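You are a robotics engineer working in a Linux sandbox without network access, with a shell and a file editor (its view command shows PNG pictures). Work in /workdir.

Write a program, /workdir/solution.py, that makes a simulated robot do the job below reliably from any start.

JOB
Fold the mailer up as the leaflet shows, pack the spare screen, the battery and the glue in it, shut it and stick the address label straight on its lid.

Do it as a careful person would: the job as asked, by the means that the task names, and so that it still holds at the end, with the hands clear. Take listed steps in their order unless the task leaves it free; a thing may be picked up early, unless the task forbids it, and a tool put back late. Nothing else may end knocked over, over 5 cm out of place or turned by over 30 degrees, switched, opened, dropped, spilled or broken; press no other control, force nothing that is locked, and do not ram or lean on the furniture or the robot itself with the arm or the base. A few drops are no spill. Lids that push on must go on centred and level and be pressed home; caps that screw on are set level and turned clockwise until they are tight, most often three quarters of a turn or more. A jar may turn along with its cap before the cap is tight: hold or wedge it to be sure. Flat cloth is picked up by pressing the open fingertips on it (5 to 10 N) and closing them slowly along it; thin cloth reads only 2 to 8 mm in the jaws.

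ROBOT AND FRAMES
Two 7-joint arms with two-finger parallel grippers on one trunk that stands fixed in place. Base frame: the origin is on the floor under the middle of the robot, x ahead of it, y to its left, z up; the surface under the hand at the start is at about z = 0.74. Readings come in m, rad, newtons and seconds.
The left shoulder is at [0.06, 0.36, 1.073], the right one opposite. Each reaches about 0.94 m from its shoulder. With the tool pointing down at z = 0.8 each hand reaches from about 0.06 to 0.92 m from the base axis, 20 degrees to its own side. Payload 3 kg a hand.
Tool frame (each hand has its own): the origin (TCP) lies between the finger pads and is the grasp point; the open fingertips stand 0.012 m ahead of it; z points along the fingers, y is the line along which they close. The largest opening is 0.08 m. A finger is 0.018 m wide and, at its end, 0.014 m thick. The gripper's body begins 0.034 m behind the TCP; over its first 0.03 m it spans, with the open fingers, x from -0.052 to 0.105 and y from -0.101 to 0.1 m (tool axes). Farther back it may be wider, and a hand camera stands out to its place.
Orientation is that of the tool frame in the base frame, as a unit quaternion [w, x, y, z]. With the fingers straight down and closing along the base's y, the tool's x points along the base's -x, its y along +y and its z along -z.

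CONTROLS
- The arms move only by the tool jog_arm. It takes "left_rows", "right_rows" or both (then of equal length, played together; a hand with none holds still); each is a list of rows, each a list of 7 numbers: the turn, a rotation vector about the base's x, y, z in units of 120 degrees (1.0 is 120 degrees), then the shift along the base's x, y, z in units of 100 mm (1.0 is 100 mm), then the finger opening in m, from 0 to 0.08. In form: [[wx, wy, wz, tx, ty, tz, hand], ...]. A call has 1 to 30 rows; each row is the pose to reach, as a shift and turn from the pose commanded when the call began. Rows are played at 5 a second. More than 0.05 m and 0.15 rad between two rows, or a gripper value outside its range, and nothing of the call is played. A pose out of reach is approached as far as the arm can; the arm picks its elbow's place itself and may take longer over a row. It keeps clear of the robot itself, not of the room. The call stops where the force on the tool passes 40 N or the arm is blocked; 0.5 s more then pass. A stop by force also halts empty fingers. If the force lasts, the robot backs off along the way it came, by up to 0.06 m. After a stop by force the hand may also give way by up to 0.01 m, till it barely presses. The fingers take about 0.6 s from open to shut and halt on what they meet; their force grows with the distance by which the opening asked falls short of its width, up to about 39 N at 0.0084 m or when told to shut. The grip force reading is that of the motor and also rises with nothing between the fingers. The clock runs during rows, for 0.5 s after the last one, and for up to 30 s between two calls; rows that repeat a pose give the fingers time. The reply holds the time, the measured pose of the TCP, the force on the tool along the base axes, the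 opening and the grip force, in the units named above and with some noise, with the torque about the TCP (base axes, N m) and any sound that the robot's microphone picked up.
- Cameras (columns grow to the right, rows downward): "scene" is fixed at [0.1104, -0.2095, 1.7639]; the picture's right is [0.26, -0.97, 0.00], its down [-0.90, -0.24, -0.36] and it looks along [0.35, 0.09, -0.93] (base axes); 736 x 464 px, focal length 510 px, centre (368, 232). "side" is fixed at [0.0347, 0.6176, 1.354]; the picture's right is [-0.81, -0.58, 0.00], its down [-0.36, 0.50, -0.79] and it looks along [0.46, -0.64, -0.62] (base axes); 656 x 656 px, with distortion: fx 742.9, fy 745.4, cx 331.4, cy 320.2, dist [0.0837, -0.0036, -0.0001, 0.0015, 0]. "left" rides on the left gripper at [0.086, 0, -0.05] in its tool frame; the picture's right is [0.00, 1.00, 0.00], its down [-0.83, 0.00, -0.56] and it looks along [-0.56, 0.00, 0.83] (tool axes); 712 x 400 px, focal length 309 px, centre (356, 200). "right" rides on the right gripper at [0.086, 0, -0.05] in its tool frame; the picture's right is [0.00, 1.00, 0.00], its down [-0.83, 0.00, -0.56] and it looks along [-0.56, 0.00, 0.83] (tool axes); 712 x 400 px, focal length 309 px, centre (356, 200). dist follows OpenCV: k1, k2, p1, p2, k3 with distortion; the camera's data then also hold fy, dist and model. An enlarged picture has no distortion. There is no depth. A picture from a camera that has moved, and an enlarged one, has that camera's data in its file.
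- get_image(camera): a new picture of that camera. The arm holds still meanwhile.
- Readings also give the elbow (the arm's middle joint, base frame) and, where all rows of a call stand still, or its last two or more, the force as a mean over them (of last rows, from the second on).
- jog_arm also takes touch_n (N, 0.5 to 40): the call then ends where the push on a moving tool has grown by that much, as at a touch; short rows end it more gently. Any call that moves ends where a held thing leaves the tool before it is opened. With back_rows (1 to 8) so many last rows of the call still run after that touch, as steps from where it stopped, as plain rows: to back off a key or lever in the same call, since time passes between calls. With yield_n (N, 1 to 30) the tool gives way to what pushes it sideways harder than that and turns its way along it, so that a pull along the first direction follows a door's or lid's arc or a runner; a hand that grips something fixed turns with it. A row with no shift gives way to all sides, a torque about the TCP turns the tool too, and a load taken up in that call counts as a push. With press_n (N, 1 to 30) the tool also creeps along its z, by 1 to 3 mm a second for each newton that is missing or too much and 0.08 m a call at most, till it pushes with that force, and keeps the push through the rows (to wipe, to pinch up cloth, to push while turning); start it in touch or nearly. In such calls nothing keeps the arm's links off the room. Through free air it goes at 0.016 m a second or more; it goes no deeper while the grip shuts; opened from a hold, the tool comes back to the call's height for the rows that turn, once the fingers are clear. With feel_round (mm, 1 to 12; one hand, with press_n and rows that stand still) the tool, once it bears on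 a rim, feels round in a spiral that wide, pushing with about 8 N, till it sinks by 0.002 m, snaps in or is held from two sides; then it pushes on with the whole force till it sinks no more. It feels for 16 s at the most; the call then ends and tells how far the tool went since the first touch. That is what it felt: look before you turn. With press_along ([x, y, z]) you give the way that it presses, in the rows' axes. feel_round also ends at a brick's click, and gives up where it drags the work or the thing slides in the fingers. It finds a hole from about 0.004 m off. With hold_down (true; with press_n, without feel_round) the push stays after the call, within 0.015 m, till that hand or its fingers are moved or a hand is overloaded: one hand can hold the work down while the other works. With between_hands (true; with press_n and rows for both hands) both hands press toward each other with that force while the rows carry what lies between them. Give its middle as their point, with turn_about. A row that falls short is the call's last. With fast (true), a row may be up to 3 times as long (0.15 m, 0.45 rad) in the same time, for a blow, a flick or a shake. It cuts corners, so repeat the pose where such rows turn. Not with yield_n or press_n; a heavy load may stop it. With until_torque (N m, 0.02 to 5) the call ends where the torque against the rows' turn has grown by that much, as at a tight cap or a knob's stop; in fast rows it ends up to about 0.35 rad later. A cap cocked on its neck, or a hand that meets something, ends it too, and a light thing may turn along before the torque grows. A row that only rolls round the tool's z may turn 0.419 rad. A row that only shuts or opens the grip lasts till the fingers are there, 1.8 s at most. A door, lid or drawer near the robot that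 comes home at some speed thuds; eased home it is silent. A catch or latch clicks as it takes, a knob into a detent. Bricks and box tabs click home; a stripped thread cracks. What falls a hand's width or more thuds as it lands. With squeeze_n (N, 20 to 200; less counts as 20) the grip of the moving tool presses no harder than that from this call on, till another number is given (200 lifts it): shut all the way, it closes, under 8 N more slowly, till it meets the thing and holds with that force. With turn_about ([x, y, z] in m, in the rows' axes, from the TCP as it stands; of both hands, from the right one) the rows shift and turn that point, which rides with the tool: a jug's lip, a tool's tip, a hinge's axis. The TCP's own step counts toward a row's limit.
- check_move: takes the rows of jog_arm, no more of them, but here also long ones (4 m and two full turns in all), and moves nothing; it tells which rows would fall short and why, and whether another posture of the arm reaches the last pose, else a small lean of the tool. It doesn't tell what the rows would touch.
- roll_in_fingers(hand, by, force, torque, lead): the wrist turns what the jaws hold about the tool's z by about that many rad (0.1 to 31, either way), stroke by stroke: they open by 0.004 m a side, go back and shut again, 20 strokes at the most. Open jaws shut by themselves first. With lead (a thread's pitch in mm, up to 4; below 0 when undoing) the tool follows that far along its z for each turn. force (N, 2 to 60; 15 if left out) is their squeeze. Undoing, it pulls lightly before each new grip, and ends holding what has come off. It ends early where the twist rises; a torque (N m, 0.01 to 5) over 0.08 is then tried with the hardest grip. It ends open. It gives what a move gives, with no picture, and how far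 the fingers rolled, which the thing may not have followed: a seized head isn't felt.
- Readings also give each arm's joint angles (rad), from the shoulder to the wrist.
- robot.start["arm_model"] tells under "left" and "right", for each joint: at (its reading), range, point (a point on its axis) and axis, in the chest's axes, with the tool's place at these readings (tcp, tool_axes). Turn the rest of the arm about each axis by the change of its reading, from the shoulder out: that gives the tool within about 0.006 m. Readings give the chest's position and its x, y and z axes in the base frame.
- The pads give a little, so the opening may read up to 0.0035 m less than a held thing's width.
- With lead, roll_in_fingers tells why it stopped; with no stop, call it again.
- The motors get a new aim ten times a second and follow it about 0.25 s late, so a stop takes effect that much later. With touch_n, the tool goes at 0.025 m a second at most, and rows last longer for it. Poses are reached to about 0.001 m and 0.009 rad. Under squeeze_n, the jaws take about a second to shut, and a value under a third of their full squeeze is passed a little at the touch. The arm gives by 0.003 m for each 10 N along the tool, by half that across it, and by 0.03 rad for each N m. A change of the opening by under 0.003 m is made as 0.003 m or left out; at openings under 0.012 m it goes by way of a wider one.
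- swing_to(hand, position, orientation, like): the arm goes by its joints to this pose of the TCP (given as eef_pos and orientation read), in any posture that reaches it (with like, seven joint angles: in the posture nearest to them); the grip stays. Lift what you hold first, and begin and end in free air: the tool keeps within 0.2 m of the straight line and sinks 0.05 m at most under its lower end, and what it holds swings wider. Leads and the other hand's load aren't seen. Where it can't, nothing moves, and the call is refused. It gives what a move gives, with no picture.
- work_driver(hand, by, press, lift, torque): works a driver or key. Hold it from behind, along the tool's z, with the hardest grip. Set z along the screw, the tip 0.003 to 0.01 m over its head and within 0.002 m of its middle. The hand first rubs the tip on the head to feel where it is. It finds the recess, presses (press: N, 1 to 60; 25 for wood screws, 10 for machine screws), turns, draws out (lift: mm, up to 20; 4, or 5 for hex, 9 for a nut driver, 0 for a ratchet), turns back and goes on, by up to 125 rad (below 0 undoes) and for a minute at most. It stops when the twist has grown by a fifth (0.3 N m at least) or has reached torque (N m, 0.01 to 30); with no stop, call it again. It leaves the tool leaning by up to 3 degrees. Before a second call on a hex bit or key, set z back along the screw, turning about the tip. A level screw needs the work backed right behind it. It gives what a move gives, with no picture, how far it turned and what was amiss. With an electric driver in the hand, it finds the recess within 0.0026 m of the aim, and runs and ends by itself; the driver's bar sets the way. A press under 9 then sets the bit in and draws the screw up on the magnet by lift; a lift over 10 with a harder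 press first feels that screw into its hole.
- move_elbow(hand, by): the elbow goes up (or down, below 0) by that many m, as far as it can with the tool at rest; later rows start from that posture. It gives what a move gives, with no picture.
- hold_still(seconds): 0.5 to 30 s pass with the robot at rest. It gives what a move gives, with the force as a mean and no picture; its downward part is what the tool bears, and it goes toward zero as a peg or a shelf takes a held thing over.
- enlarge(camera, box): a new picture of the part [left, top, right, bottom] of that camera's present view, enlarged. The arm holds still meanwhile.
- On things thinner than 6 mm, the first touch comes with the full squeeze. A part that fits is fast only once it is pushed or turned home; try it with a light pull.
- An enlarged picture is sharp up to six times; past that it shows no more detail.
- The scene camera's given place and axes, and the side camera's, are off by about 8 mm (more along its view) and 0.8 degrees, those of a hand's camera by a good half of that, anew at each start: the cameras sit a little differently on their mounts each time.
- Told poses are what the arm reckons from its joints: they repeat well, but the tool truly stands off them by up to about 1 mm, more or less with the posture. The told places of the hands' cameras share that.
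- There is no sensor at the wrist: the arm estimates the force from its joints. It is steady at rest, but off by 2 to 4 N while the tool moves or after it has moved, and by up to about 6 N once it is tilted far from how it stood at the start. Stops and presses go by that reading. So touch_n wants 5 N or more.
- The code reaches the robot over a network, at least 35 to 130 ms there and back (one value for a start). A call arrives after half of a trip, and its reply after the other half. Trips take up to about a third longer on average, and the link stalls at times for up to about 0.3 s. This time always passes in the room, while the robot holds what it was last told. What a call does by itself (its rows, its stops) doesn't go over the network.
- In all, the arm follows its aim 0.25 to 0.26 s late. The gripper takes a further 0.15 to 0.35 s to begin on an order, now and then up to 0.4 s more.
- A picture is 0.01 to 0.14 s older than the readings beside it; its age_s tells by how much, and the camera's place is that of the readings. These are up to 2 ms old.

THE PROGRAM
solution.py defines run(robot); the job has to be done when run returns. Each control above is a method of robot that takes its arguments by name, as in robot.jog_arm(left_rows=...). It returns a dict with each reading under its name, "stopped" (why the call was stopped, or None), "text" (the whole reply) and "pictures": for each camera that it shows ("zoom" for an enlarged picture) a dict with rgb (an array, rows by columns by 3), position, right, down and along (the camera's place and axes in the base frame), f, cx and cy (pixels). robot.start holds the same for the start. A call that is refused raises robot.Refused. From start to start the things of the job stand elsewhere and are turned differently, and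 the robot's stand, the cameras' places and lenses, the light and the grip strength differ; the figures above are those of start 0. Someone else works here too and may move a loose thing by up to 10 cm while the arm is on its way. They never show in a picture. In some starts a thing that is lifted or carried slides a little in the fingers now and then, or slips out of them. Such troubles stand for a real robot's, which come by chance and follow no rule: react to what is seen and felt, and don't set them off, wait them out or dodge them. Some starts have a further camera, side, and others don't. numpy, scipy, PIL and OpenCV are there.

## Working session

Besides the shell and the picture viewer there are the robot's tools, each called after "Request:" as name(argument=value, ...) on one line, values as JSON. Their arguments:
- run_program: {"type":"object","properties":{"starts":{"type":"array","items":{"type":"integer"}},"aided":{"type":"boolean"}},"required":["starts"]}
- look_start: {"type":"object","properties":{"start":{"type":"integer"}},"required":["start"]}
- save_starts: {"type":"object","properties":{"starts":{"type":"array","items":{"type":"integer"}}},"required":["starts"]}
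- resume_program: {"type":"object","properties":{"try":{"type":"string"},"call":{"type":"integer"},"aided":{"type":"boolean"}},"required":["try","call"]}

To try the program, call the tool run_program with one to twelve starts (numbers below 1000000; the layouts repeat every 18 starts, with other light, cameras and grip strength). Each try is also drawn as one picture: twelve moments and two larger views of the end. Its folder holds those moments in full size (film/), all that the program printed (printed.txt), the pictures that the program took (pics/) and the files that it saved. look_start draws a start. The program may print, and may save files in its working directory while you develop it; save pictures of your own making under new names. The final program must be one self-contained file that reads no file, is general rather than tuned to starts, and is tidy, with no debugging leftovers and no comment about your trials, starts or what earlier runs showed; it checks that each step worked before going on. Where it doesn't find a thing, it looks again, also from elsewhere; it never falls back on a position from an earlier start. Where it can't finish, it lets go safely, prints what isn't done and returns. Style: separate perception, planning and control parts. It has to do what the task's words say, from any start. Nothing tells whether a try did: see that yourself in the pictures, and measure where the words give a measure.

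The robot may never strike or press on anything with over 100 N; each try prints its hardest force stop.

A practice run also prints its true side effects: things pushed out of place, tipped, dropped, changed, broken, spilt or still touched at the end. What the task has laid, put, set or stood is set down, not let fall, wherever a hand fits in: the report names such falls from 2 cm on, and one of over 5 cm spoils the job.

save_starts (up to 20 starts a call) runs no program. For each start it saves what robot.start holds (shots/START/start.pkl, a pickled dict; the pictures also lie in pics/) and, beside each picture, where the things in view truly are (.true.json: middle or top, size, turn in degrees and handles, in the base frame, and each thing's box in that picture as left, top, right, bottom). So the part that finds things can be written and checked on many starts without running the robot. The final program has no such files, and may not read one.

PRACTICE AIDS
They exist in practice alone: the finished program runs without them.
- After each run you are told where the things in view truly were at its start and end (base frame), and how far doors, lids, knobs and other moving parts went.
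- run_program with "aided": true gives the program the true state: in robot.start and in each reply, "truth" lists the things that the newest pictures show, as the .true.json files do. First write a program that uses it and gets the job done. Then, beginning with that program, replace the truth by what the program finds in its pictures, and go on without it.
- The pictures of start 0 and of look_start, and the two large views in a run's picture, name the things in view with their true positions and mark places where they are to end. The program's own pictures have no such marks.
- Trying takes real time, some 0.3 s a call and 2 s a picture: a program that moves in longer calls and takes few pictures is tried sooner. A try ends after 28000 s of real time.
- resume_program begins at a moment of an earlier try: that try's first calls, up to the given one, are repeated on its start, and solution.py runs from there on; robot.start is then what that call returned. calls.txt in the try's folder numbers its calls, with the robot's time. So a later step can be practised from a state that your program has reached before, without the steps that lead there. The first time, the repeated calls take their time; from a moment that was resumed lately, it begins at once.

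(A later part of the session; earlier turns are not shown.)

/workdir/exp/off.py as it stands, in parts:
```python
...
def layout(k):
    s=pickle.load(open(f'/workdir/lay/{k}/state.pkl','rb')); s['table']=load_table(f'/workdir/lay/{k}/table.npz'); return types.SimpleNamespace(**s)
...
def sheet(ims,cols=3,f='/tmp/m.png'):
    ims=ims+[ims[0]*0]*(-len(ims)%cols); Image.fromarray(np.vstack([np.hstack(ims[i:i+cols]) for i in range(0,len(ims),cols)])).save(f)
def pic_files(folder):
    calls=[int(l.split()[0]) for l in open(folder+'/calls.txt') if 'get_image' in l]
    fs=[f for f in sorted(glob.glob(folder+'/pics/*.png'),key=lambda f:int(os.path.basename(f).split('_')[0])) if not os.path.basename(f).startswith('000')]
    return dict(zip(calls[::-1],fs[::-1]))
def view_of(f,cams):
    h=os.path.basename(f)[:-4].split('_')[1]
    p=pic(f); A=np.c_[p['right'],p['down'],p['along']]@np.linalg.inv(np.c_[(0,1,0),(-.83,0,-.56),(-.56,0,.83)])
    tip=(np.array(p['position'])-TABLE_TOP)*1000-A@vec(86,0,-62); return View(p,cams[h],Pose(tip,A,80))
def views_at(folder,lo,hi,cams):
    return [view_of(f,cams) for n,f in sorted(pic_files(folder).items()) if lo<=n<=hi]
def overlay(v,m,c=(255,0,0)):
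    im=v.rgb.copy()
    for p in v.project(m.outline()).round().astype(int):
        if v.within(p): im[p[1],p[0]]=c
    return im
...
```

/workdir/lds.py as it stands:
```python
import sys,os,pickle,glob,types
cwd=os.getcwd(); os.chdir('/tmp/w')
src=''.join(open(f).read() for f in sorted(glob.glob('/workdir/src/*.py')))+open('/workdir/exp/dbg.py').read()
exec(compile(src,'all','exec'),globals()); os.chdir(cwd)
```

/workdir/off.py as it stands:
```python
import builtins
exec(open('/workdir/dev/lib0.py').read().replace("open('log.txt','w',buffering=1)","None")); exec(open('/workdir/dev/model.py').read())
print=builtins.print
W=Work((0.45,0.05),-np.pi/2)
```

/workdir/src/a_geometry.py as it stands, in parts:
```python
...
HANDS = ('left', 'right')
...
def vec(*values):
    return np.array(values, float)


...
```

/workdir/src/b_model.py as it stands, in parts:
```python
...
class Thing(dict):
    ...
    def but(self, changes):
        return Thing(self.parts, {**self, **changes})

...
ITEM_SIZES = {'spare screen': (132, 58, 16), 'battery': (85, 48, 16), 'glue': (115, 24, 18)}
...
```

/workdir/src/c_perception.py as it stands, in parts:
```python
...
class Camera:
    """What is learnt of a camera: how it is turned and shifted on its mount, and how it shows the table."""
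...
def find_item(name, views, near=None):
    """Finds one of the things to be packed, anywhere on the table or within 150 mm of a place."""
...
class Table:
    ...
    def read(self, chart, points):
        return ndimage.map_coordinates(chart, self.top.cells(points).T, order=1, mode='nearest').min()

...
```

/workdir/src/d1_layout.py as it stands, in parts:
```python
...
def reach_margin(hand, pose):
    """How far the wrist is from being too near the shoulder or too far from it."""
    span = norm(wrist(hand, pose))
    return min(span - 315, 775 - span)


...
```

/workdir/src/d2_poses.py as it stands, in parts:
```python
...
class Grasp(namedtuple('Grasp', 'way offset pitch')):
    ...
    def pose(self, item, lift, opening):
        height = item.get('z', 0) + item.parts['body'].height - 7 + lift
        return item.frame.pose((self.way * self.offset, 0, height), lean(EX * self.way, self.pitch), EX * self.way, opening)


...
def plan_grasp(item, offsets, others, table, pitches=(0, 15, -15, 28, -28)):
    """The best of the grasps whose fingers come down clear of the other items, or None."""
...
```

```bash
cd /workdir && ls runs/174_start49 runs/174_start49/pics | head -60; sed -n 1,100p runs/174_start49/calls.txt | awk '{printf "%s:%s ", $1, $4} END {print ""}'; cat exp/off.py exp/dbg.py
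```

```text
runs/174_start49:
calls.txt
film
film.png
pics
printed.txt
solution.py

runs/174_start49/pics:
000_left.json
000_left.png
000_right.json
000_right.png
000_scene.json
000_scene.png
000_side.json
000_side.png
003_left.json
003_left.png
004_right.json
004_right.png
007_left.json
007_left.png
008_right.json
008_right.png
013_left.json
013_left.png
015_left.json
015_left.png
029_left.json
029_left.png
034_left.json
034_left.png
036_left.json
036_left.png
050_left.json
050_left.png
055_left.json
055_left.png
057_left.json
057_left.png
070_left.json
070_left.png
077_left.json
077_left.png
078_right.json
078_right.png
080_left.json
080_left.png
081_right.json
081_right.png
114_left.json
114_left.png
115_right.json
115_right.png
118_left.json
118_left.png
119_right.json
119_right.png
134_left.json
1:hold_still 2:jog_arm 3:get_image 4:get_image 5:jog_arm 6:get_image 7:get_image 8:jog_arm 9:swing_to 10:jog_arm 11:get_image 12:jog_arm 13:get_image 14:jog_arm 15:jog_arm 16:jog_arm 17:jog_arm 18:jog_arm 19:jog_arm 20:jog_arm 21:hold_still 22:jog_arm 23:jog_arm 24:get_image 25:jog_arm 26:swing_to 27:jog_arm 28:get_image 29:jog_arm 30:get_image 31:jog_arm 32:jog_arm 33:jog_arm 34:jog_arm 35:jog_arm 36:jog_arm 37:jog_arm 38:hold_still 39:jog_arm 40:jog_arm 41:get_image 42:jog_arm 43:swing_to 44:jog_arm 45:get_image 46:jog_arm 47:get_image 48:jog_arm 49:jog_arm 50:jog_arm 51:jog_arm 52:jog_arm 53:jog_arm 54:jog_arm 55:hold_still 56:jog_arm 57:jog_arm 58:get_image 59:jog_arm 60:swing_to 61:swing_to 62:jog_arm 63:get_image 64:get_image 65:jog_arm 66:get_image 67:get_image 68:jog_arm 69:jog_arm 70:jog_arm 71:jog_arm 72:jog_arm 73:jog_arm 74:jog_arm 75:jog_arm 76:jog_arm 77:jog_arm 78:jog_arm 79:jog_arm 80:jog_arm 81:jog_arm 82:jog_arm 83:jog_arm 84:jog_arm 85:jog_arm 86:jog_arm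 87:jog_arm 88:jog_arm 89:jog_arm 90:jog_arm 91:swing_to 92:swing_to 93:jog_arm 94:get_image 95:get_image 96:jog_arm 97:get_image 98:get_image 99:jog_arm 100:jog_arm 
exec(open('/workdir/lds.py').read())
import json
from PIL import Image
def pic(path):
    d=json.load(open(path[:-3]+'json')); d['rgb']=np.array(Image.open(path).convert('RGB')); return d
def load_table(f):
    t=Table.__new__(Table); t.top=TopView([]); d=np.load(f); t.free,t.inward=d['free'].astype(float),d['inward'].astype(float); return t
def from_pics(folder,k):
    cams={h:Camera() for h in HANDS}; views=[]
    for f in sorted(glob.glob(folder+'/pics/*.png'))[:12]:
        n,h=os.path.basename(f)[:-4].split('_')
        if h in HANDS and 0<int(n)<=7:
            p=pic(f); A=np.c_[p['right'],p['down'],p['along']]@np.linalg.inv(np.c_[(0,1,0),(-.83,0,-.56),(-.56,0,.83)])
            tip=(np.array(p['position'])-TABLE_TOP)*1000-A@vec(86,0,-62); views.append(View(p,cams[h],Pose(tip,A,80)))
    m=find_blank(views); m,_=refine(m,views,dict(x=20,y=20,yaw=5)); items={n:find_item(n,views) for n in ITEM_SIZES}; label=find_label(views)
    t=Table(views,[m,*items.values()],Thing(FEEDER,label))
    os.makedirs(f'/workdir/lay/{k}',exist_ok=True); np.savez_compressed(f'/workdir/lay/{k}/table.npz',free=t.free.astype('f2'),inward=t.inward.astype('f2'))
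    pickle.dump(dict(mailer=m,items=items,label=label),open(f'/workdir/lay/{k}/state.pkl','wb'))
def layout(k):
    s=pickle.load(open(f'/workdir/lay/{k}/state.pkl','rb')); s['table']=load_table(f'/workdir/lay/{k}/table.npz'); return types.SimpleNamespace(**s)
def layouts(): return sorted(int(k) for k in os.listdir('/workdir/lay'))
def draw(t,things,tag=''):
    im=np.full(t.free.shape+(3,),(90,120,170),np.uint8); im[t.inward<0]=40; im[t.free<0]=(230,230,230)
    for th,c in things:
        if isinstance(th,np.ndarray): im[th]=(im[th]*0.6+np.array(c)*0.4); continue
        for p in t.top.cells(th.outline()).round().astype(int):
            if 0<=p[0]<im.shape[0] and 0<=p[1]<im.shape[1]: im[p[0],p[1]]=c
    im=np.ascontiguousarray(im[20:290,60:540][::-1,::-1]); cv2.putText(im,str(tag),(5,20),0,0.7,(255,255,0),2); return im
def sheet(ims,cols=3,f='/tmp/m.png'):
    ims=ims+[ims[0]*0]*(-len(ims)%cols); Image.fromarray(np.vstack([np.hstack(ims[i:i+cols]) for i in range(0,len(ims),cols)])).save(f)
def pic_files(folder):
    calls=[int(l.split()[0]) for l in open(folder+'/calls.txt') if 'get_image' in l]
    fs=[f for f in sorted(glob.glob(folder+'/pics/*.png'),key=lambda f:int(os.path.basename(f).split('_')[0])) if not os.path.basename(f).startswith('000')]
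    return dict(zip(calls[::-1],fs[::-1]))
def view_of(f,cams):
    h=os.path.basename(f)[:-4].split('_')[1]
    p=pic(f); A=np.c_[p['right'],p['down'],p['along']]@np.linalg.inv(np.c_[(0,1,0),(-.83,0,-.56),(-.56,0,.83)])
    tip=(np.array(p['position'])-TABLE_TOP)*1000-A@vec(86,0,-62); return View(p,cams[h],Pose(tip,A,80))
def views_at(folder,lo,hi,cams):
    return [view_of(f,cams) for n,f in sorted(pic_files(folder).items()) if lo<=n<=hi]
def overlay(v,m,c=(255,0,0)):
    im=v.rgb.copy()
    for p in v.project(m.outline()).round().astype(int):
        if v.within(p): im[p[1],p[0]]=c
    return im
def case(folder,n):
    st=pickle.load(open(f'{folder}/state{n}.pkl','rb')); before,choices,T,t=pickle.load(open(f'{folder}/truth{n}.pkl','rb'))
    return st,before,choices,T,t


# ---------------- development only
import builtins, pickle, time, sys
np.set_printoptions(precision=0, suppress=True, linewidth=200)
_log=open('log.txt','w',buffering=1)
def log(*a): builtins.print(*a,file=_log)
_NAMES={'front wall':'front','back wall':'back','lid':'lid','tuck flap':'tuck'}
for _s in HANDS:
    for _a,_b in (('front ear','front ear'),('back ear','back ear'),('outer wall','wall'),('wall top','rim'),('inner wall','lining'),('lid wing','wing')): _NAMES[f'{_s} {_a}']=f'{_s} {_b}'
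def short(n): return {'front':'F','back':'B','lid':'LID','tuck':'T'}.get(n) or n[0].upper()+{'front ear':'fe','back ear':'be','wall':'ow','rim':'top','lining':'iw','wing':'wing'}[n.split(' ',1)[1]]
def arm_balls(model,q,side):
    R=np.eye(3); t=np.zeros(3); P=[]; Ax=[]
    for p,a,d in zip(np.array(model['point']),np.array(model['axis']),np.array(q)-model['at']):
        P.append(R@p+t); Ax.append(R@a); Rj=turn(a,np.degrees(d)); t=t+R@(p-Rj@p); R=R@Rj
    tcp=R@np.array(model['tcp'])+t; up=unit(P[6]-tcp); w=P[5]; f=Ax[4]*np.sign(Ax[4]@(P[3]-w)); s=-Ax[5]*side
    caps={'elbow':(P[3]-Ax[3]*0.06,P[3]+Ax[3]*0.06,0.06),'fore':(w+f*0.36,w+f*0.2,0.06),'blade':(w+f*0.2+s*0.06,w+s*0.085,0.042),'l6':(w+s*0.05,w-s*0.0,0.055),'l7':(tcp+up*0.11,tcp+up*0.25,0.047)}
    out={k:(np.linspace(a,b,9),r) for k,(a,b,r) in caps.items()}
    y=R@np.array(model['tool_axes'])[1]; out['hand']=(np.linspace(tcp+up*0.07-y*0.075,tcp+up*0.07+y*0.075,9),0.03)
    return out
class Spy:
    """counts calls, keeps the newest truth, notes forces, joint limits and the gap between the arms"""
    def __init__(s,robot,n=0):
        s.robot=robot; s.start=robot.start; s.Refused=robot.Refused; s.n=n; s.T={}; s.fresh={}; s.fmax=0; s.gap=(999,''); s.lim=(9,''); s.last=robot.start
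        s.arms=robot.start.get('arm_model') or pickle.load(open('/workdir/shots/0/start.pkl','rb'))['arm_model']
    def __getattr__(s,name):
        def call(**k):
            r=getattr(s.robot,name)(**k); s.n+=1
            for t in r.get('truth',[]): s.T[t['name']]=t; s.fresh[t['name']]=s.n
            if r.get('stopped'): log(f'  #{s.n} STOP',r['stopped'][:130])
            if name!='check_move' and 'out of reach' in r['text']: log(f'  #{s.n}',[l[:200] for l in r['text'].split('\n') if 'reach' in l])
            for l in r['text'].split('\n'):
                if 'heard' in l: log(f'  #{s.n}',l[:80])
            if 'left_eef_pos' in r:
                s.last=r; s.fmax=max(s.fmax,*[norm(r[h+'_contact_force']) for h in HANDS])
                a,b=(arm_balls(s.arms[h],r[h+'_joint angles'],g) for h,g in (('left',1),('right',-1)))
                s.gap=min(s.gap,*[(round(1000*(np.linalg.norm(A[:,None]-B,axis=2).min()-ra-rb)),f'{i}/{j}#{s.n}') for i,(A,ra) in a.items() for j,(B,rb) in b.items()])
                for h in HANDS:
                    q=np.array(r[h+'_joint angles']); lo,hi=np.array(s.arms[h]['range']).T; m=np.minimum(q-lo,hi-q); s.lim=min(s.lim,(round(float(m.min()),2),f'{h[0]}q{m.argmin()+1}#{s.n}'))
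            if TRACE and name in('jog_arm','hold_still'): log(f'    #{s.n}',*[f'{h[0]}F{np.array(r[h+"_contact_force"])}o{r[h+"_opening"]*1000:.0f}' for h in HANDS],s.angles(s.n))
            return r
        return call
    def true(s,since): return {_NAMES[n[7:]]:t['now'] for n,t in s.T.items() if 'now' in t and s.fresh[n]>=since}
    def angles(s,since): return ' '.join(f'{short(k)}={v:.0f}' for k,v in s.true(since).items() if abs(v)>1.5)
TRACE=False
Rig.joints=lambda s,h: list(s.reply[h+'_joint angles'])
_look=Job.look; _track=track; _shares=[]
def track(*a,**k):
    r=_track(*a,**k); _shares.append(0 if r is None else filling(r,a[1],'card')); return r
def look(self,*a,**k):
    choices=list(self.unsure); unsure={n for o in choices for d in o for n in d}; before=self.mailer; _look(self,*a,**k); spy=self.rig.robot; m=self.mailer; T=spy.true(spy.n-8); t=spy.T.get('mailer')
    s=f"#{spy.n} look {m['x']:.0f},{m['y']:.0f},{wrap(m['yaw']):.0f} s{_shares[-1]:.2f}"
    if t and spy.fresh['mailer']>=spy.n-8: s+=f" err {m['x']-t['centre'][0]*1000:.0f},{m['y']-t['centre'][1]*1000:.0f},{wrap(m['yaw']-t['yaw']):.0f}"+(f" tilt{t['tilt']}" if t['tilt'] else '')
    s+=' '+' '.join(f'{short(k)}={m[k]:.0f}'+(f'({T[k]:.0f})' if k in T else '') for k in PANELS if k in m and (k in unsure or (k in T and abs(T[k]-m[k])>5)))
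    s+=f' |F{spy.fmax:.0f}'+(f' gap{spy.gap}' if spy.gap[0]<30 else '')+(f' lim{spy.lim}' if spy.lim[0]<0.15 else ''); spy.fmax=0; spy.gap=(999,''); spy.lim=(9,'')
    if m['tuck']>45 and m['lid']<0 and m['left wing']>60: s+=' in '+','.join('%.2f'%filling(Thing(block(*ITEM_SIZES[n]),dict(z=STOWAGE[n].floor)).at(m.frame),self.views,ITEM_COLOURS[n]) for n in STOWAGE)
    log(s); self.saved[spy.n]=pickle.dumps({k:v for k,v in self.__dict__.items() if k in('mailer','label','crosswise','square','items','cameras','busy','lid_home')})
    open(f'state{spy.n}.pkl','wb').write(self.saved[spy.n]); pickle.dump((before,choices,T,t),open(f'truth{spy.n}.pkl','wb'))
Job.look=look; Job.saved={}
def _announce(name):
    f=getattr(Job,name)
    def g(self,*a,**k):
        log(f'#{self.rig.robot.n} {name}',*[x for x in a if isinstance(x,(str,int))]); return f(self,*a,**k)
    setattr(Job,name,g)
for _n in list(Job.__dict__):
    if _n.split('_')[0] in('crease','straighten','raise','carry','fold','lock','set','bend','pack','shut','stick','press','peel','withdraw') and _n not in('carry','press_rim'): _announce(_n)
_survey=Job.survey
def survey(self):
    _survey(self); T=self.rig.robot.T
    e=lambda b,n,p: vec(b['x']-T[n]['centre'][0]*1000,b['y']-T[n]['centre'][1]*1000,wrap(b['yaw']-T[n]['yaw'],p)) if n in T else ''
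    log('survey',e(self.mailer,'mailer',360),*[e(i,n,180) for n,i in self.items.items()],e(self.label,'address label',360),'places',*[(p['x'],p['y'],round(self.table.room(p.outline()))) for p in (self.crosswise,self.square)])
    pickle.dump({k:v for k,v in self.__dict__.items() if k in('mailer','label','crosswise','square','items','cameras')},open(f'state{self.rig.robot.n}.pkl','wb'))
    t=self.table; np.savez_compressed('table.npz',free=t.free.astype('f2'),inward=t.inward.astype('f2'))
Job.survey=survey
_locate=Job.locate
def locate(self,name):
    d=_locate(self,name); spy=self.rig.robot; t=spy.T.get(name); i=self.items[name]
    e=vec(i['x']-t['centre'][0]*1000,i['y']-t['centre'][1]*1000,wrap(i['yaw']-t['yaw'],180)) if t else vec(0,0,0)
    if d>12 or abs(e).max()>3.5: log(f'located #{spy.n} {name} moved {d:.0f} err',e)
    return d
Job.locate=locate
import types
_m=sys.modules.setdefault('jobmod',types.ModuleType('jobmod'))
for _c in (Thing,Part,Camera): _c.__module__='jobmod'; setattr(_m,_c.__name__,_c)
_run=run
def run(robot): guarded(lambda: _run(Spy(robot)))
RESUME=None
def resumed(robot,folder,n):
    import glob
    folder=glob.glob(f'/workdir/runs/{folder}')[0]
    job=Job(Spy(robot,n)); job.__dict__.update(pickle.load(open(f'{folder}/state{n}.pkl','rb')))
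    t=job.table=Table.__new__(Table); t.top=TopView([]); d=np.load(f'{folder}/table.npz'); t.free,t.inward=d['free'].astype(float),d['inward'].astype(float)
    np.savez_compressed('table.npz',**d)
    return job
def tell(job,tag=''):
    rig=job.rig; spy=rig.robot; f=job.mailer.frame; t=spy.T['mailer']
    log(f'#{spy.n}',tag,*[f'{h[0]}e{f.local(rig.measured(h).tip)-f.local(rig.aim[h].tip)}F{f.axes.T@rig.force(h)}o{rig.measured(h).opening:.1f}g{rig.reply[h+"_gripper_force"]:.0f}' for h in HANDS if norm(rig.force(h))>5.5],
        f"box{f.local(np.array(t['centre'])*1000-(0,0,740))}y{wrap(t['yaw']-f.yaw):.0f}t{t['tilt']}",spy.angles(spy.n),f'gap{spy.gap}' if spy.gap[0]<40 else ''); spy.gap=(999,'')
def go_on(job,first):
    S=job.steps(); job.look()
    for s in S[[i for i,s in enumerate(S) if first in s.name][0]:]: job.achieve(s)
    log('ALL DONE')
_fl=find_laid_label
def find_laid_label(parts,frame,*a):
    r=_fl(parts,frame,*a)
    if r: log('laid',np.round(frame.local(r.frame.origin)[:2]),round(r['yaw']-frame.yaw,1))
    return r
def guarded(f):
    try: f()
    except Trouble as e: log('TROUBLE',e)
def traced(job):
    move=job.rig.move
    def m(*a,**k):
        try: return move(*a,**k)
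        finally: tell(job,' '.join(f'{h[0]}{job.mailer.frame.side(h).local(k[h][-1].tip)}' for h in HANDS if h in k))
    job.rig.move=m
def q(rig,tag=''): log(tag,*[f"{h[0]}{np.round(np.array(rig.joints(h))*100)}" for h in HANDS])
def probe(job,hand='left'):
    rig=job.rig; f=job.mailer.frame.side(hand); p=rig.aim[hand]
    Rig.move(rig,**{hand:[p.moved(EZ*max(0,120-p.tip[2])),f.pose((30,-90,110),vec(0.2,-0.3,1),-EY,30)]}); tell(job,'probe')
def qtraced(job,*hands):
    move=job.rig.move
    def m(*a,**k):
        try: return move(*a,**k)
        finally: log(f'#{job.rig.robot.n}',*[f"{h[0]}{job.mailer.frame.side(h).local(k[h][-1].tip)}q{np.round(np.array(job.rig.joints(h))*100)}".replace('.','') for h in hands if h in k])
    job.rig.move=m
_plh=Job.press_lining_home
def plh(self,hand):
    _plh(self,hand); T=self.rig.robot.true(self.rig.robot.n); log('rim %s/%s'%tuple(round(T.get(f'{hand} {p}',-1)) for p in('rim','lining')))
Job.press_lining_home=plh
def ears(job):
    """F and B from the ears' true middles"""
    spy=job.rig.robot; t=spy.T['mailer']; f=Frame(t['centre'][0]*1000,t['centre'][1]*1000,t['yaw']); out=''
    for w,s in (('front',-1),('back',1)):
        P=[f.local(np.array(spy.T[n]['centre'])*1000-(0,0,740)) for h in HANDS if spy.fresh.get(n:=f'mailer {h} {w} ear',0)>=spy.n]
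        if P: p=np.mean(P,axis=0); out+=f' {w[0].upper()}~{np.degrees(np.arctan2(p[2]-1.5,s*p[1]-49))-35.4:.0f}'
    return out
def stepwise(job,**k):
    """every pose of a move in a call of its own"""
    move=job.rig.move
    def m(**k):
        P={h:k.pop(h) for h in HANDS if h in k}
        for i in range(max(map(len,P.values()))):
            try: move(**{h:[p[min(i,len(p)-1)]] for h,p in P.items()},**k)
            finally: tell(job,' '.join(f'{h[0]}{job.mailer.frame.side(h).local(p[min(i,len(p)-1)].tip)}' for h,p in P.items())+ears(job))
    job.rig.move=m
def label_traced(job):
    move=job.rig.move
    def m(*a,**k):
        try: return move(*a,**k)
        finally:
            rig=job.rig; spy=rig.robot; t=spy.T.get('address label'); f=job.label.frame if rig.aim['right'].tip[1]<-200 else job.mailer.frame
            log(f'#{spy.n}',*[f"{h[0]}{f.local(rig.measured(h).tip)}o{rig.measured(h).opening:.1f}F{f.axes.T@rig.force(h)}" for h in HANDS if h in k],
                t and spy.fresh['address label']==spy.n and f"label {np.round(f.local(np.array(t['centre'])*1000-(0,0,740)),1).tolist()} y{wrap(t['yaw']-f.yaw):.0f} t{t['tilt']}",f'gap{spy.gap}' if spy.gap[0]<40 else ''); spy.gap=(999,'')
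    job.rig.move=m
```

```bash
cd /workdir && cat src/c_perception.py
```

```text
# ======================================================================================================
# Perception
# ======================================================================================================

def chroma(rgb):
    """How red against blue, how green against both and how bright each pixel is, in logarithms."""
    red, green, blue = np.log(cv2.GaussianBlur(rgb.astype(np.float32), (0, 0), 0.8) + 4).transpose(2, 0, 1)
    return np.dstack([red - blue, green - (red + blue) / 2, green])


def sample(image, pixels):
    flat = pixels.reshape(-1, pixels.shape[-2], 2).astype(np.float32)
    return cv2.remap(image.astype(np.float32), flat, None, cv2.INTER_LINEAR).reshape(pixels.shape[:-1])


def fill_hull(canvas, pixels):
    return cv2.fillConvexPoly(canvas, cv2.convexHull(np.round(pixels * 8).astype(np.int32)), 1, shift=3)


class Camera:
    """What is learnt of a camera: how it is turned and shifted on its mount, and how it shows the table."""

    def __init__(self):
        self.mount = np.zeros(6)
        self.table_colour = None


class View:
    """A hand's picture, with its pixels sorted by colour. Colours are judged against that of the table."""

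    def __init__(self, picture, camera, hand):
        self.camera, self.rgb = camera, picture['rgb']
        self.position = (np.array(picture['position']) - TABLE_TOP) * 1000
        self.axes = np.c_[picture['right'], picture['down'], picture['along']]
        self.focal, self.centre = picture['f'], vec(picture['cx'], picture['cy']) - 0.5
        colour = chroma(self.rgb)
        if camera.table_colour is None:
            camera.table_colour = self.commonest_colour(colour)
        red, green, bright = (colour - camera.table_colour).transpose(2, 0, 1)
        ground = (red > -0.17) & (red < 0.13) & (abs(green) < 0.05)
        table = ground & (red < 0.13 + 0.3 * bright)
        neutral = (red > 0.13) & ((red < 0.47) | (self.rgb[..., 2] > 250))
        headroom = np.log(259) - camera.table_colour[2]
        masks = {'table': table,
                 'ground': ground,
                 'card': (red > 0.5) & (red < 1.05) & (green > 0.015) & (bright > -1.2) & ~neutral,
                 'orange': (red > 0.8) & (green < 0.015),
                 'blue': red < -0.19,
                 'white': neutral & (bright > min(0.2, headroom - 0.3)),
                 'pale': neutral & (red > 0.2) & (bright > -0.25),
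                 'dark': (red > -0.1) & (red < 0.45) & (bright < -0.35) & ~table,
                 'any': True}
        self.clear = self.cover(fingers(hand)) == 0
        self.masks = {name: mask & self.clear for name, mask in masks.items()}
        self.warmth = self.rgb[..., 0] - np.exp(camera.table_colour[0]) * self.rgb[..., 2]
        self.evidence = cv2.resize(self.masks['card'].astype(np.float32) - self.masks['table'], None, fx=0.5, fy=0.5,
                                   interpolation=cv2.INTER_AREA)

    def contrast(self, colour):
        """A level that falls at the edge of a thing of that colour, and what lies inside and outside that edge."""
        masks = self.masks
        if colour == 'paper':
            return self.rgb[..., 2], masks['white'], ~masks['white'] & self.clear
        if colour == 'card':
            return self.warmth, masks['card'], masks['table']
        return self.warmth * (-1 if colour == 'blue' else 1), ~masks['ground'] & ~masks['card'] & self.clear, masks['ground']

    def commonest_colour(self, colour):
        grid = np.array(list(itertools.product(np.arange(400, 750, 8), np.arange(-550, 550, 8), [0])))
        pixels = np.round(self.project(grid)).astype(int)
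        pixels = pixels[self.within(pixels)]
        seen = colour[pixels[:, 1], pixels[:, 0]]
        counts, bins = np.histogram(seen[:, 0], np.arange(-1.2, 0.22, 0.04))
        peak = bins[np.convolve(counts, [1, 2, 3, 2, 1], 'same').argmax()] + 0.02
        return np.median(seen[abs(seen[:, 0] - peak) < 0.15], axis=0)

    def project(self, points):
        mount = self.camera.mount
        local = ((points - self.position) @ self.axes - mount[3:]) @ turn(mount[:3])
        return self.centre + self.focal * local[..., :2] / np.maximum(local[..., 2:], 10)

    def within(self, pixels, margin=0):
        return ((pixels >= margin) & (pixels <= vec(*self.rgb.shape[1::-1]) - 1 - margin)).all(axis=-1)

    def cover(self, solids, scale=1.0):
        """The pixels that convex solids cover."""
        canvas = np.zeros([int(n * scale) for n in self.rgb.shape[:2]], np.uint8)
        for corners in solids:
            fill_hull(canvas, (self.project(corners) + 0.5) * scale - 0.5)
        return canvas


class TopView:
    """The views laid over one another, as seen from straight above on a level plane."""
    CELL = 3.0
    CORNER = vec(100, -850)
    SHAPE = (320, 570)

    def __init__(self, views, height=0.0):
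        self.points = np.dstack([*(np.indices(self.SHAPE) * self.CELL + self.CORNER[:, None, None]),
                                 np.full(self.SHAPE, height)])
        self.views = [(view, view.project(self.points)) for view in views]

    def seen(self, colour):
        """1 where any view shows that colour."""
        return np.max([sample(view.masks[colour], pixels) for view, pixels in self.views], axis=0)

    def cells(self, points):
        return (np.asarray(points)[..., :2] - self.CORNER) / self.CELL

    def draw(self, thing, canvas, cells):
        for corners in thing.solids():
            fill_hull(canvas, cells(corners)[:, ::-1])
        return canvas

    def match(self, parts, inside, around, yaws, allowed=None):
        """The place at which a shape covers the most of `inside` and has the most of `around` round it."""
        reach = max(norm(corner) for part in parts.values() for corner in part.corners)
        half = int(reach / self.CELL) + 7
        best = (-np.inf, None)
        for yaw in yaws:
            shape = self.draw(Thing(parts, dict(x=0, y=0, yaw=yaw)), np.zeros((2 * half + 1,) * 2, np.uint8),
                              lambda points: points[:, :2] / self.CELL + half)
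            distance = ndimage.distance_transform_edt(1 - shape)
            ring = (distance > 1.5) & (distance < 5)
            score = sum(cv2.filter2D(image, -1, (kernel / kernel.sum()).astype(np.float32), borderType=0)
                        for image, kernel in ((inside, shape), (around, ring))) / 2
            if allowed is not None:
                score[~allowed] = -np.inf
            cell = np.unravel_index(score.argmax(), score.shape)
            if score[cell] > best[0]:
                best = (score[cell], Thing(parts, dict(zip(('x', 'y', 'yaw'), (*self.points[cell][:2], yaw)))))
        return best


class Edges:
    """Points on the outline of a thing in a view, and where the picture has its edge near each of them."""

    def __init__(self, thing, view, colour, reach):
        self.view = view
        places = thing.placed()
        names = np.concatenate([[name] * len(part.edge) for name, part in thing.parts.items()] * 2)
        local = np.vstack([part.edge for part in thing.parts.values()] * 2)
        rise = np.concatenate([[part.height] * len(part.edge) for part in thing.parts.values()] * 2)[:, None] * EZ
        tangent = np.vstack([part.tangent * way for way in (1, -1) for part in thing.parts.values()])
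        self.names = names
        low, high, ahead = (self.pixels(places, points) for points in (local, local + rise, local + tangent))
        normal = (ahead - low) @ np.array([[0, -1], [1, 0]])
        normal /= np.linalg.norm(normal, axis=1, keepdims=True) + 1e-9
        upper = ((high - low) * normal).sum(axis=1, keepdims=True) > 0
        local, pixels = local + rise * upper, np.where(upper, high, low)
        covered = sample(view.cover(thing.solids(), 2.0), (self.across(pixels, normal, vec(1.3, 2.5, 4)) + 0.25) * 2)
        keep = (covered.max(axis=1) < 0.4) & view.within(pixels, 4)
        self.expected = int(keep.sum())
        offset, found = self.search(pixels[keep], normal[keep], colour, reach) if self.expected else ([], [])
        keep = np.flatnonzero(keep)[found]
        self.names, self.local, self.normal = names[keep], local[keep], normal[keep]
        self.target = pixels[keep] + normal[keep] * np.array(offset)[found, None]

    def pixels(self, places, local):
        points = np.zeros_like(local)
        for name, (axes, origin) in places.items():
            mine = self.names == name
            points[mine] = local[mine] @ axes.T + origin
        return self.view.project(points)

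    @staticmethod
    def across(pixels, normal, offsets):
        return pixels[:, None] + normal[:, None] * offsets[:, None]

    def search(self, pixels, normal, colour, reach):
        """Finds, along each normal, the step from the thing's colour to that of its ground."""
        offsets = np.arange(-reach - 3, reach + 3.1, 0.5)
        line = self.across(pixels, normal, offsets)
        level, inner, outer = (sample(image, line) for image in self.view.contrast(colour))
        fall = (level[:, 4:-8] - level[:, 8:-4]) * (inner[:, :-12] + inner[:, 3:-9] > 0.9) * (outer[:, 12:] > 0.5)
        best = (fall / (1 + (offsets[6:-6] / reach) ** 2)).argmax(axis=1)
        rows = np.arange(len(best))
        window = level[rows[:, None], best[:, None] + np.arange(13)]
        slope = np.maximum(window[:, :-1] - window[:, 1:], 0) ** 2 + 1e-9
        offset = offsets[best] + 0.25 + 0.5 * (slope @ np.arange(12)) / slope.sum(axis=1)
        return offset, fall[rows, best] > 4

    def misfit(self, places):
        return ((self.pixels(places, self.local) - self.target) * self.normal).sum(axis=1)


def refine(thing, views, doubt, colour='card', cameras=(), reaches=(10, 6, 3, 3)):
    """Fits the outline of a thing to the views.

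    doubt names the unknowns of the thing and tells how far off each may be. The mounts of the given cameras
    are fitted along with them. Returns the thing and the share of its outline that the pictures bear out.
    """
    keys = list(doubt)
    spread = vec(*doubt.values(), *[0.4, 0.4, 0.4, 4, 4, 4] * len(cameras))
    prior = vec(*[thing[key] for key in keys], *[0] * (6 * len(cameras)))
    values = np.concatenate([prior[:len(keys)], *[camera.mount for camera in cameras]])

    def apply(values):
        for camera, mount in zip(cameras, values[len(keys):].reshape(-1, 6)):
            camera.mount = mount.copy()
        return thing.but(dict(zip(keys, values)))

    def misfit(values):
        places = apply(values).placed()
        return np.concatenate([found.misfit(places) for found in edges])

    for reach in reaches:
        edges = [Edges(apply(values), view, colour, reach) for view in views]
        error = misfit(values)
        slopes = np.array([(misfit(values + step) - error) / 0.01 for step in np.eye(len(values)) * 0.01]).T
        change = np.zeros(len(values))
        for _ in range(6):
            weights = 1 / (1 + ((error + slopes @ change) / (reach / 5)) ** 2) / (reach / 3) ** 2
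            change = np.linalg.solve((slopes.T * weights) @ slopes + np.diag(spread ** -2),
                                     (prior - values) / spread ** 2 - (slopes.T * weights) @ error)
        values = values + change
    share = (abs(misfit(values)) < 1.5).sum() / max(1, sum(found.expected for found in edges))
    return apply(values), share


def find_blank(views):
    top = TopView(views, CARD)
    card, table = top.seen('card'), top.seen('table')
    score, blank = top.match(PANELS, card - table, table - card, range(-180, 180, 4))
    return blank if score > 0.6 else None


def filling(thing, views, colour):
    """The share of a thing's silhouettes that shows a colour."""
    covers = [(view, view.cover(thing.solids()) > 0) for view in views]
    return (sum(view.masks[colour][cover].sum() for view, cover in covers)
            / max(1, sum(view.clear[cover].sum() for view, cover in covers)))


def track(mailer, views, choices):
    """Finds the mailer again. Each of the choices lists the ways in which some of its creases may now stand."""
    unsure = {name for options in choices for option in options for name in option}

    def merit(guess):
        solids = guess.solids()
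        return (sum((view.cover(solids, 0.5) * view.evidence).sum() for view in views)
                - 0.2 * sum(abs(guess[name] - mailer[name]) for name in unsure))

    def shifts(guess, step):
        return [guess.but({key: guess[key] + way * step * scale}) for way in (1, -1)
                for key, scale in (('x', 1), ('y', 1), ('yaw', 0.4))]

    for best in [mailer] + shifts(mailer, 110):
        for steps in ((32, 16, 8, 4), (8, 4)):
            for step in steps:
                while (near := max([best] + shifts(best, step), key=merit)) is not best:
                    best = near
            for options in choices:
                best = max([best, *map(best.but, options)], key=merit)
        doubt = {name: 4 if name in unsure else 1.5 for name, part in PANELS.items()
                 if part.parent and (name in unsure or abs(best[name]) > 3)}
        best, _ = refine(best, views, dict(doubt, x=10, y=10, yaw=3), reaches=(8, 5, 3, 3))
        if filling(best, views, 'card') > 0.6 and filling(best, views, 'table') < 0.04:
            return best
    return None


def surprises(mailer):
    """The ways in which the large panels may have been knocked about."""
    return [[{name: mailer[name] + change} for change in range(-75, 76, 15)]
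            for name in ('back', 'lid', 'tuck', 'front', 'left wing', 'right wing')]


def find_item(name, views, near=None):
    """Finds one of the things to be packed, anywhere on the table or within 150 mm of a place."""
    length, width, height = ITEM_SIZES[name]
    colour, top = ITEM_COLOURS[name], TopView(views, height)
    other = np.maximum(top.seen('card'), ndimage.grey_opening(top.seen('ground'), size=5))
    own = top.seen(colour) * (1 - other)
    allowed = None if near is None else np.linalg.norm(top.points[..., :2] - near[:2], axis=2) < 150
    score, item = top.match(block(length, width, height), own - other, other - own, range(0, 180, 6), allowed)
    if score < 0.4:
        return None
    return refine(item, views, dict(x=6, y=6, yaw=5), colour, reaches=(6, 4, 3) if near is None else (16, 8, 4, 3))[0]


def find_label(views):
    """Finds the label on its feeder. Its free end points along the -y of its frame."""
    top = TopView(views, FEEDER_HEIGHT)
    white, dark, table = top.seen('white'), top.seen('dark'), top.seen('table')
    allowed = ndimage.uniform_filter(table, 80) > 0.4
    score, label = top.match(LABEL, white - table, dark - white, range(0, 180, 6), allowed)
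    if score < 0.4:
        return None

    def darkness_behind(guess):
        points = guess.frame.point([(x, y, 0) for x in range(-45, 46, 9) for y in range(52, 90, 6)])
        return sample(dark - table, top.cells(points)[None, :, ::-1]).mean()

    label = max((label.but({'z': FEEDER_HEIGHT, 'yaw': label['yaw'] - half}) for half in (0, 180)), key=darkness_behind)
    return refine(label, views, dict(x=6, y=6, yaw=5), 'paper', reaches=(6, 4, 3))[0]


def find_laid_label(parts, frame, height, views):
    """Finds the label, or a part of it, near the middle of the lid."""
    def fit(y):
        guess = Thing(parts, dict(z=height)).at(Frame(*frame.point((0, y, 0))[:2], frame.yaw))
        return refine(guess, views, dict(x=15, y=15, yaw=8), 'paper', reaches=(14, 8, 4, 3))

    label, share = max(map(fit, (0, -10, 10)), key=lambda result: result[1])
    return label if share > 0.3 and filling(label, views, 'white') > 0.5 else None


class Table:
    """The front and left edges of the table, and the fixed things that stand on it."""

    def __init__(self, views, loose, feeder):
        self.top = top = TopView(views)
        covered = self.distance_from(loose) < 15
        bare = ndimage.binary_opening(top.seen('table') > 0.5, iterations=2)
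        patches, _ = ndimage.label(bare | covered)
        bare &= patches == np.bincount(patches[patches > 0]).argmax()
        x, y = top.points[..., 0], top.points[..., 1]
        front = self.edge(x, y, bare & (abs(y) < 450), covered)
        left = self.edge(-y.T[::-1], x.T[::-1], (bare & (front > 20) & (front < 350)).T[::-1], covered.T[::-1])
        self.inward = np.minimum(front, left[::-1].T)
        blocked = ndimage.binary_opening((self.inward > 15) & ~bare & ~covered & (top.seen('any') > 0.5), iterations=4)
        self.free = self.signed_distance(blocked | (self.distance_from([feeder]) < 0))

    @staticmethod
    def edge(depth, along, bare, covered):
        """How far each cell lies behind the line at which the bare table begins, going down the columns."""
        columns = np.flatnonzero(bare.any(axis=0))
        first = bare[:, columns].argmax(axis=0)
        plain = ~covered[np.maximum(first - 3, 0), columns]
        cells = first[plain], columns[plain]
        slope, offset = stats.siegelslopes(depth[cells], along[cells])
        return depth - offset - slope * along

    def signed_distance(self, mask):
        return (ndimage.distance_transform_edt(~mask) - ndimage.distance_transform_edt(mask)) * self.top.CELL

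    def distance_from(self, things):
        """A chart of the distance from the things."""
        canvas = np.zeros(self.top.SHAPE, np.uint8)
        for thing in things:
            self.top.draw(thing, canvas, self.top.cells)
        return self.signed_distance(canvas > 0)

    def read(self, chart, points):
        return ndimage.map_coordinates(chart, self.top.cells(points).T, order=1, mode='nearest').min()

    def room(self, points):
        """The least distance of the points from a fixed thing."""
        return self.read(self.free, points)

    def support(self, points):
        """The least distance by which the points lie inside the table's edge."""
        return self.read(self.inward, points)
```

```bash
cd /workdir && cat exp/ik.py; cat > /tmp/t.py <<'E'
exec(open('/workdir/exp/off.py').read())
F='runs/174_start49'
pf=pic_files(F)
print({k:os.path.basename(v) for k,v in pf.items() if k<70})
cams={h:Camera() for h in HANDS}
vs=views_at(F,0,7,cams)
for n in (45,47,58):
    v=view_of(pf[n],cams); it=find_item('glue',[v],vec(740,338,0) if n==58 else vec(695,252,0)); print(n,v.position,it and dict(it))
L=layout(13)
g=L.items['glue'].but(dict(x=740,y=338,yaw=-90))
for yaw in (-90,90):
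    gg=g.but({'yaw':yaw}); gr=plan_grasp(gg,[0],[],L.table); print(gr, reach_margin('left',gr.pose(gg,0,0)), reach_margin('left',gr.pose(gg,150,0)))
E
python3 /tmp/t.py
```

```text
exec(open('/workdir/exp/off.py').read())
from scipy.optimize import least_squares
ARM=pickle.load(open('/workdir/shots/0/start.pkl','rb'))['arm_model']
def fk(h,q):
    m=ARM[h]; R=np.eye(3); t=np.zeros(3); P=[]
    for p,a,d in zip(np.array(m['point']),np.array(m['axis']),np.array(q)-m['at']):
        P.append(R@p+t); Rj=turn(a,np.degrees(d)); t=t+R@(p-Rj@p); R=R@Rj
    A=R@np.array(m['tool_axes']).T; tcp=(R@np.array(m['tcp'])+t+(0,0,1.073-0.74))*1000
    return tcp+12*A[:,2],A,(P[3]+(0,0,1.073-0.74))*1000
def ik(h,pose,q0,w=0.3):
    lo,hi=np.array(ARM[h]['range']).T
    def f(q):
        t,A,_=fk(h,q); return np.r_[t-pose.tip,turn_between(A,pose.axes)*3,w*(q-q0)]
    r=least_squares(f,np.clip(q0,lo+1e-3,hi-1e-3),bounds=(lo,hi),max_nfev=60); return r.x,norm(r.fun[:6]),np.minimum(r.x-lo,hi-r.x).min()
if __name__=='__main__':
    np.set_printoptions(precision=2,suppress=True); print(np.array(ARM['right']['range']).T); rng=np.random.default_rng(0); lo,hi=np.array(ARM['right']['range']).T
    print('home',ik('right',home_pose('right'),np.array(HOME_POSTURE)))
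    for name,pose in (('lay30',label_grip(Frame(460,20,-90),30,-22.5,93,0)),('lay55',label_grip(Frame(460,20,-90),55,-22.5,93,0)),('pinch',label_grip(Frame(511,-395,-121),30,-26,87,0)),('pinch10',label_grip(Frame(389,-336,-65),50,-26,87,0))):
        S=[]
        for _ in range(40):
            q_,e,m=ik('right',pose,rng.uniform(lo,hi),0.02)
            if e<0.5: S.append((round(m,2),q_,fk('right',q_)[2]))
        print(name)
        for m,q_,el in sorted(S,key=lambda s:-s[0])[:6]: print('  ',m,q_,el.round())
    print([(k,plan_swivel(layout(k).label.frame)) for k in layouts()],plan_swivel(Frame(511,-395,-121)))
{67: '081_right.png', 66: '080_left.png', 64: '078_right.png', 63: '077_left.png', 58: '070_left.png', 47: '057_left.png', 45: '055_left.png', 41: '050_left.png', 30: '036_left.png', 28: '034_left.png', 24: '029_left.png', 13: '015_left.png', 11: '013_left.png', 7: '008_right.png', 6: '007_left.png', 4: '004_right.png', 3: '003_left.png'}
45 [656. 331. 223.] {'x': np.float64(694.5046436721108), 'y': np.float64(247.14976860611011), 'yaw': np.float64(116.60095004685917)}
47 [655. 331. 144.] {'x': np.float64(690.6254555224457), 'y': np.float64(254.70522931726086), 'yaw': np.float64(115.81533223692716)}
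58 [740. 427. 223.] {'x': np.float64(737.2989991044584), 'y': np.float64(334.127540403942), 'yaw': np.float64(89.78753161503862)}
Grasp(way=-1, offset=0, pitch=0) 86.89172363646139 93.02272765142675
Grasp(way=1, offset=0, pitch=0) 86.89172363646139 93.02272765142675
```

```bash
cd /workdir && sed -n 395,492p runs/174_start49/calls.txt | awk '{printf "%s:%s(%s) ", $1, substr($4,1,3),$2} END {print ""}'; cat src/b_model.py | tail -40
```

```text
395:jog(863.7) 396:jog(866.1) 397:swi(869.1) 398:swi(872.8) 399:jog(875.1) 400:get(875.2) 401:get(875.3) 402:jog(877.6) 403:get(877.7) 404:get(877.8) 405:jog(880.8) 406:jog(885.5) 407:jog(887.5) 408:jog(894.1) 409:jog(898.7) 410:hol(914.2) 411:jog(917.2) 412:jog(919.6) 413:jog(921.9) 414:swi(924.9) 415:swi(928.0) 416:jog(930.3) 417:get(930.3) 418:get(930.4) 419:jog(932.6) 420:get(932.7) 421:get(932.8) 422:jog(935.7) 423:jog(936.7) 424:swi(937.5) 425:jog(940.9) 426:get(940.9) 427:jog(942.6) 428:get(942.7) 429:jog(944.2) 430:jog(945.8) 431:jog(949.2) 432:jog(950.7) 433:jog(953.1) 434:swi(955.0) 435:swi(955.9) 436:jog(959.3) 437:get(959.3) 438:get(959.4) 439:jog(962.0) 440:swi(964.6) 441:jog(968.2) 442:get(968.2) 443:jog(969.9) 444:get(970.0) 445:jog(971.5) 446:jog(973.0) 447:jog(975.0) 448:jog(975.8) 449:jog(981.6) 450:jog(983.9) 451:jog(984.9) 452:hol(986.0) 453:jog(986.7) 454:jog(989.4) 455:jog(991.0) 456:swi(992.4) 457:swi(995.0) 458:jog(997.2) 459:get(997.3) 460:get(997.4) 461:jog(999.5) 462:get(999.6) 463:get(999.7) 464:jog(1002.5) 465:jog(1003.5) 466:swi(1004.3) 467:jog(1007.6) 468:get(1007.7) 469:jog(1009.4) 470:get(1009.5) 471:jog(1011.0) 472:jog(1012.6) 473:jog(1014.5) 474:jog(1015.3) 475:jog(1020.9) 476:jog(1023.2) 477:jog(1024.5) 478:hol(1025.6) 479:jog(1026.3) 480:jog(1028.5) 481:jog(1030.1) 482:swi(1031.6) 483:swi(1032.4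) 484:jog(1034.6) 485:get(1034.7) 486:get(1034.8) 487:jog(1037.1) 488:get(1037.2) 489:get(1037.3) 490:jog(1040.0) 491:jog(1041.0) 492:swi(1041.8) 
                axes, origin = places[part.parent]
                folded = axes @ turn(part.axis, self[name])
                places[name] = folded, origin + (axes - folded) @ part.crease
        return places

    def spot(self, name, *point):
        axes, origin = self.placed()[name]
        return axes @ vec(*point) + origin

    def solids(self):
        return [self.parts[name].solid @ axes.T + origin for name, (axes, origin) in self.placed().items()]

    def outline(self):
        return np.vstack([self.parts[name].edge @ axes.T + origin for name, (axes, origin) in self.placed().items()])


def block(length, width, height, y=0.0):
    return {'body': Part(rectangle(-length / 2, length / 2, y - width / 2, y + width / 2), height)}


def fingers(hand):
    """The corners of two solids that amply hold the fingers of a hand."""
    corners = np.array([(x, hand.opening / 2 + y, z) for x in (-14, 14) for y, z in ((-4, 4), (19, 4), (-4, -46), (34, -46))])
    return [hand.tip + (corners * (1, side, 1)) @ hand.axes.T for side in (1, -1)]


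def side_angles(side, wall, rim, lining):
    return {side + ' wall': wall, side + ' rim': rim, side + ' lining': lining}


# A side wall is locked, or it has sprung back from there, or it has hardly been lifted.
SIDE_STATES = ((90, 90, 90), (43, 25, 45), (70, 60, 60), (20, 15, 35), (2, 5, 20), (0, 0, 8))
PANELS = blank_panels()
BLANK = Thing(PANELS, dict(x=0.0, y=0.0, yaw=0.0))
ITEM_SIZES = {'spare screen': (132, 58, 16), 'battery': (85, 48, 16), 'glue': (115, 24, 18)}
ITEM_COLOURS = {'spare screen': 'orange', 'battery': 'blue', 'glue': 'pale'}
LABEL = block(60, 85, 0)
LABEL_END = block(60, 25, 0, y=30)
FEEDER_HEIGHT = 75
FEEDER = block(120, 118, FEEDER_HEIGHT, y=40)
```

```bash
cd /workdir && cat > /tmp/t.py <<'E'
exec(open('/workdir/exp/off.py').read())
F='runs/174_start49'
pf=pic_files(F)
cams={h:Camera() for h in HANDS}
vs=views_at(F,0,7,cams)
vs=views_at(F,437,438,cams)
its={}
for n in ITEM_SIZES:
    its[n]=it=find_item(n,vs); print(n,it and {k:round(float(v)) for k,v in it.items()})
it=find_item('glue',vs,vec(740,338,0)); print(it and dict(it))
v0=views_at(F,426,428,cams)
for v in v0:
    it=find_item('spare screen',[v]); print(dict(it))
sheet([overlay(v,its['glue']) for v in vs]+[v.rgb for v in v0],2)
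E
python3 /tmp/t.py
```

```text
spare screen {'x': 529, 'y': 544, 'yaw': 0}
battery {'x': 622, 'y': 476, 'yaw': -1}
glue {'x': 872, 'y': -171, 'yaw': 8}
{'x': np.float64(815.9989141916482), 'y': np.float64(222.55958817258946), 'yaw': np.float64(7.704229966967354)}
{'x': np.float64(438.28644129599087), 'y': np.float64(556.8188801774288), 'yaw': np.float64(-0.21001666052749818)}
{'x': np.float64(432.95041105905983), 'y': np.float64(558.3387736877264), 'yaw': np.float64(177.19208994005376)}
```

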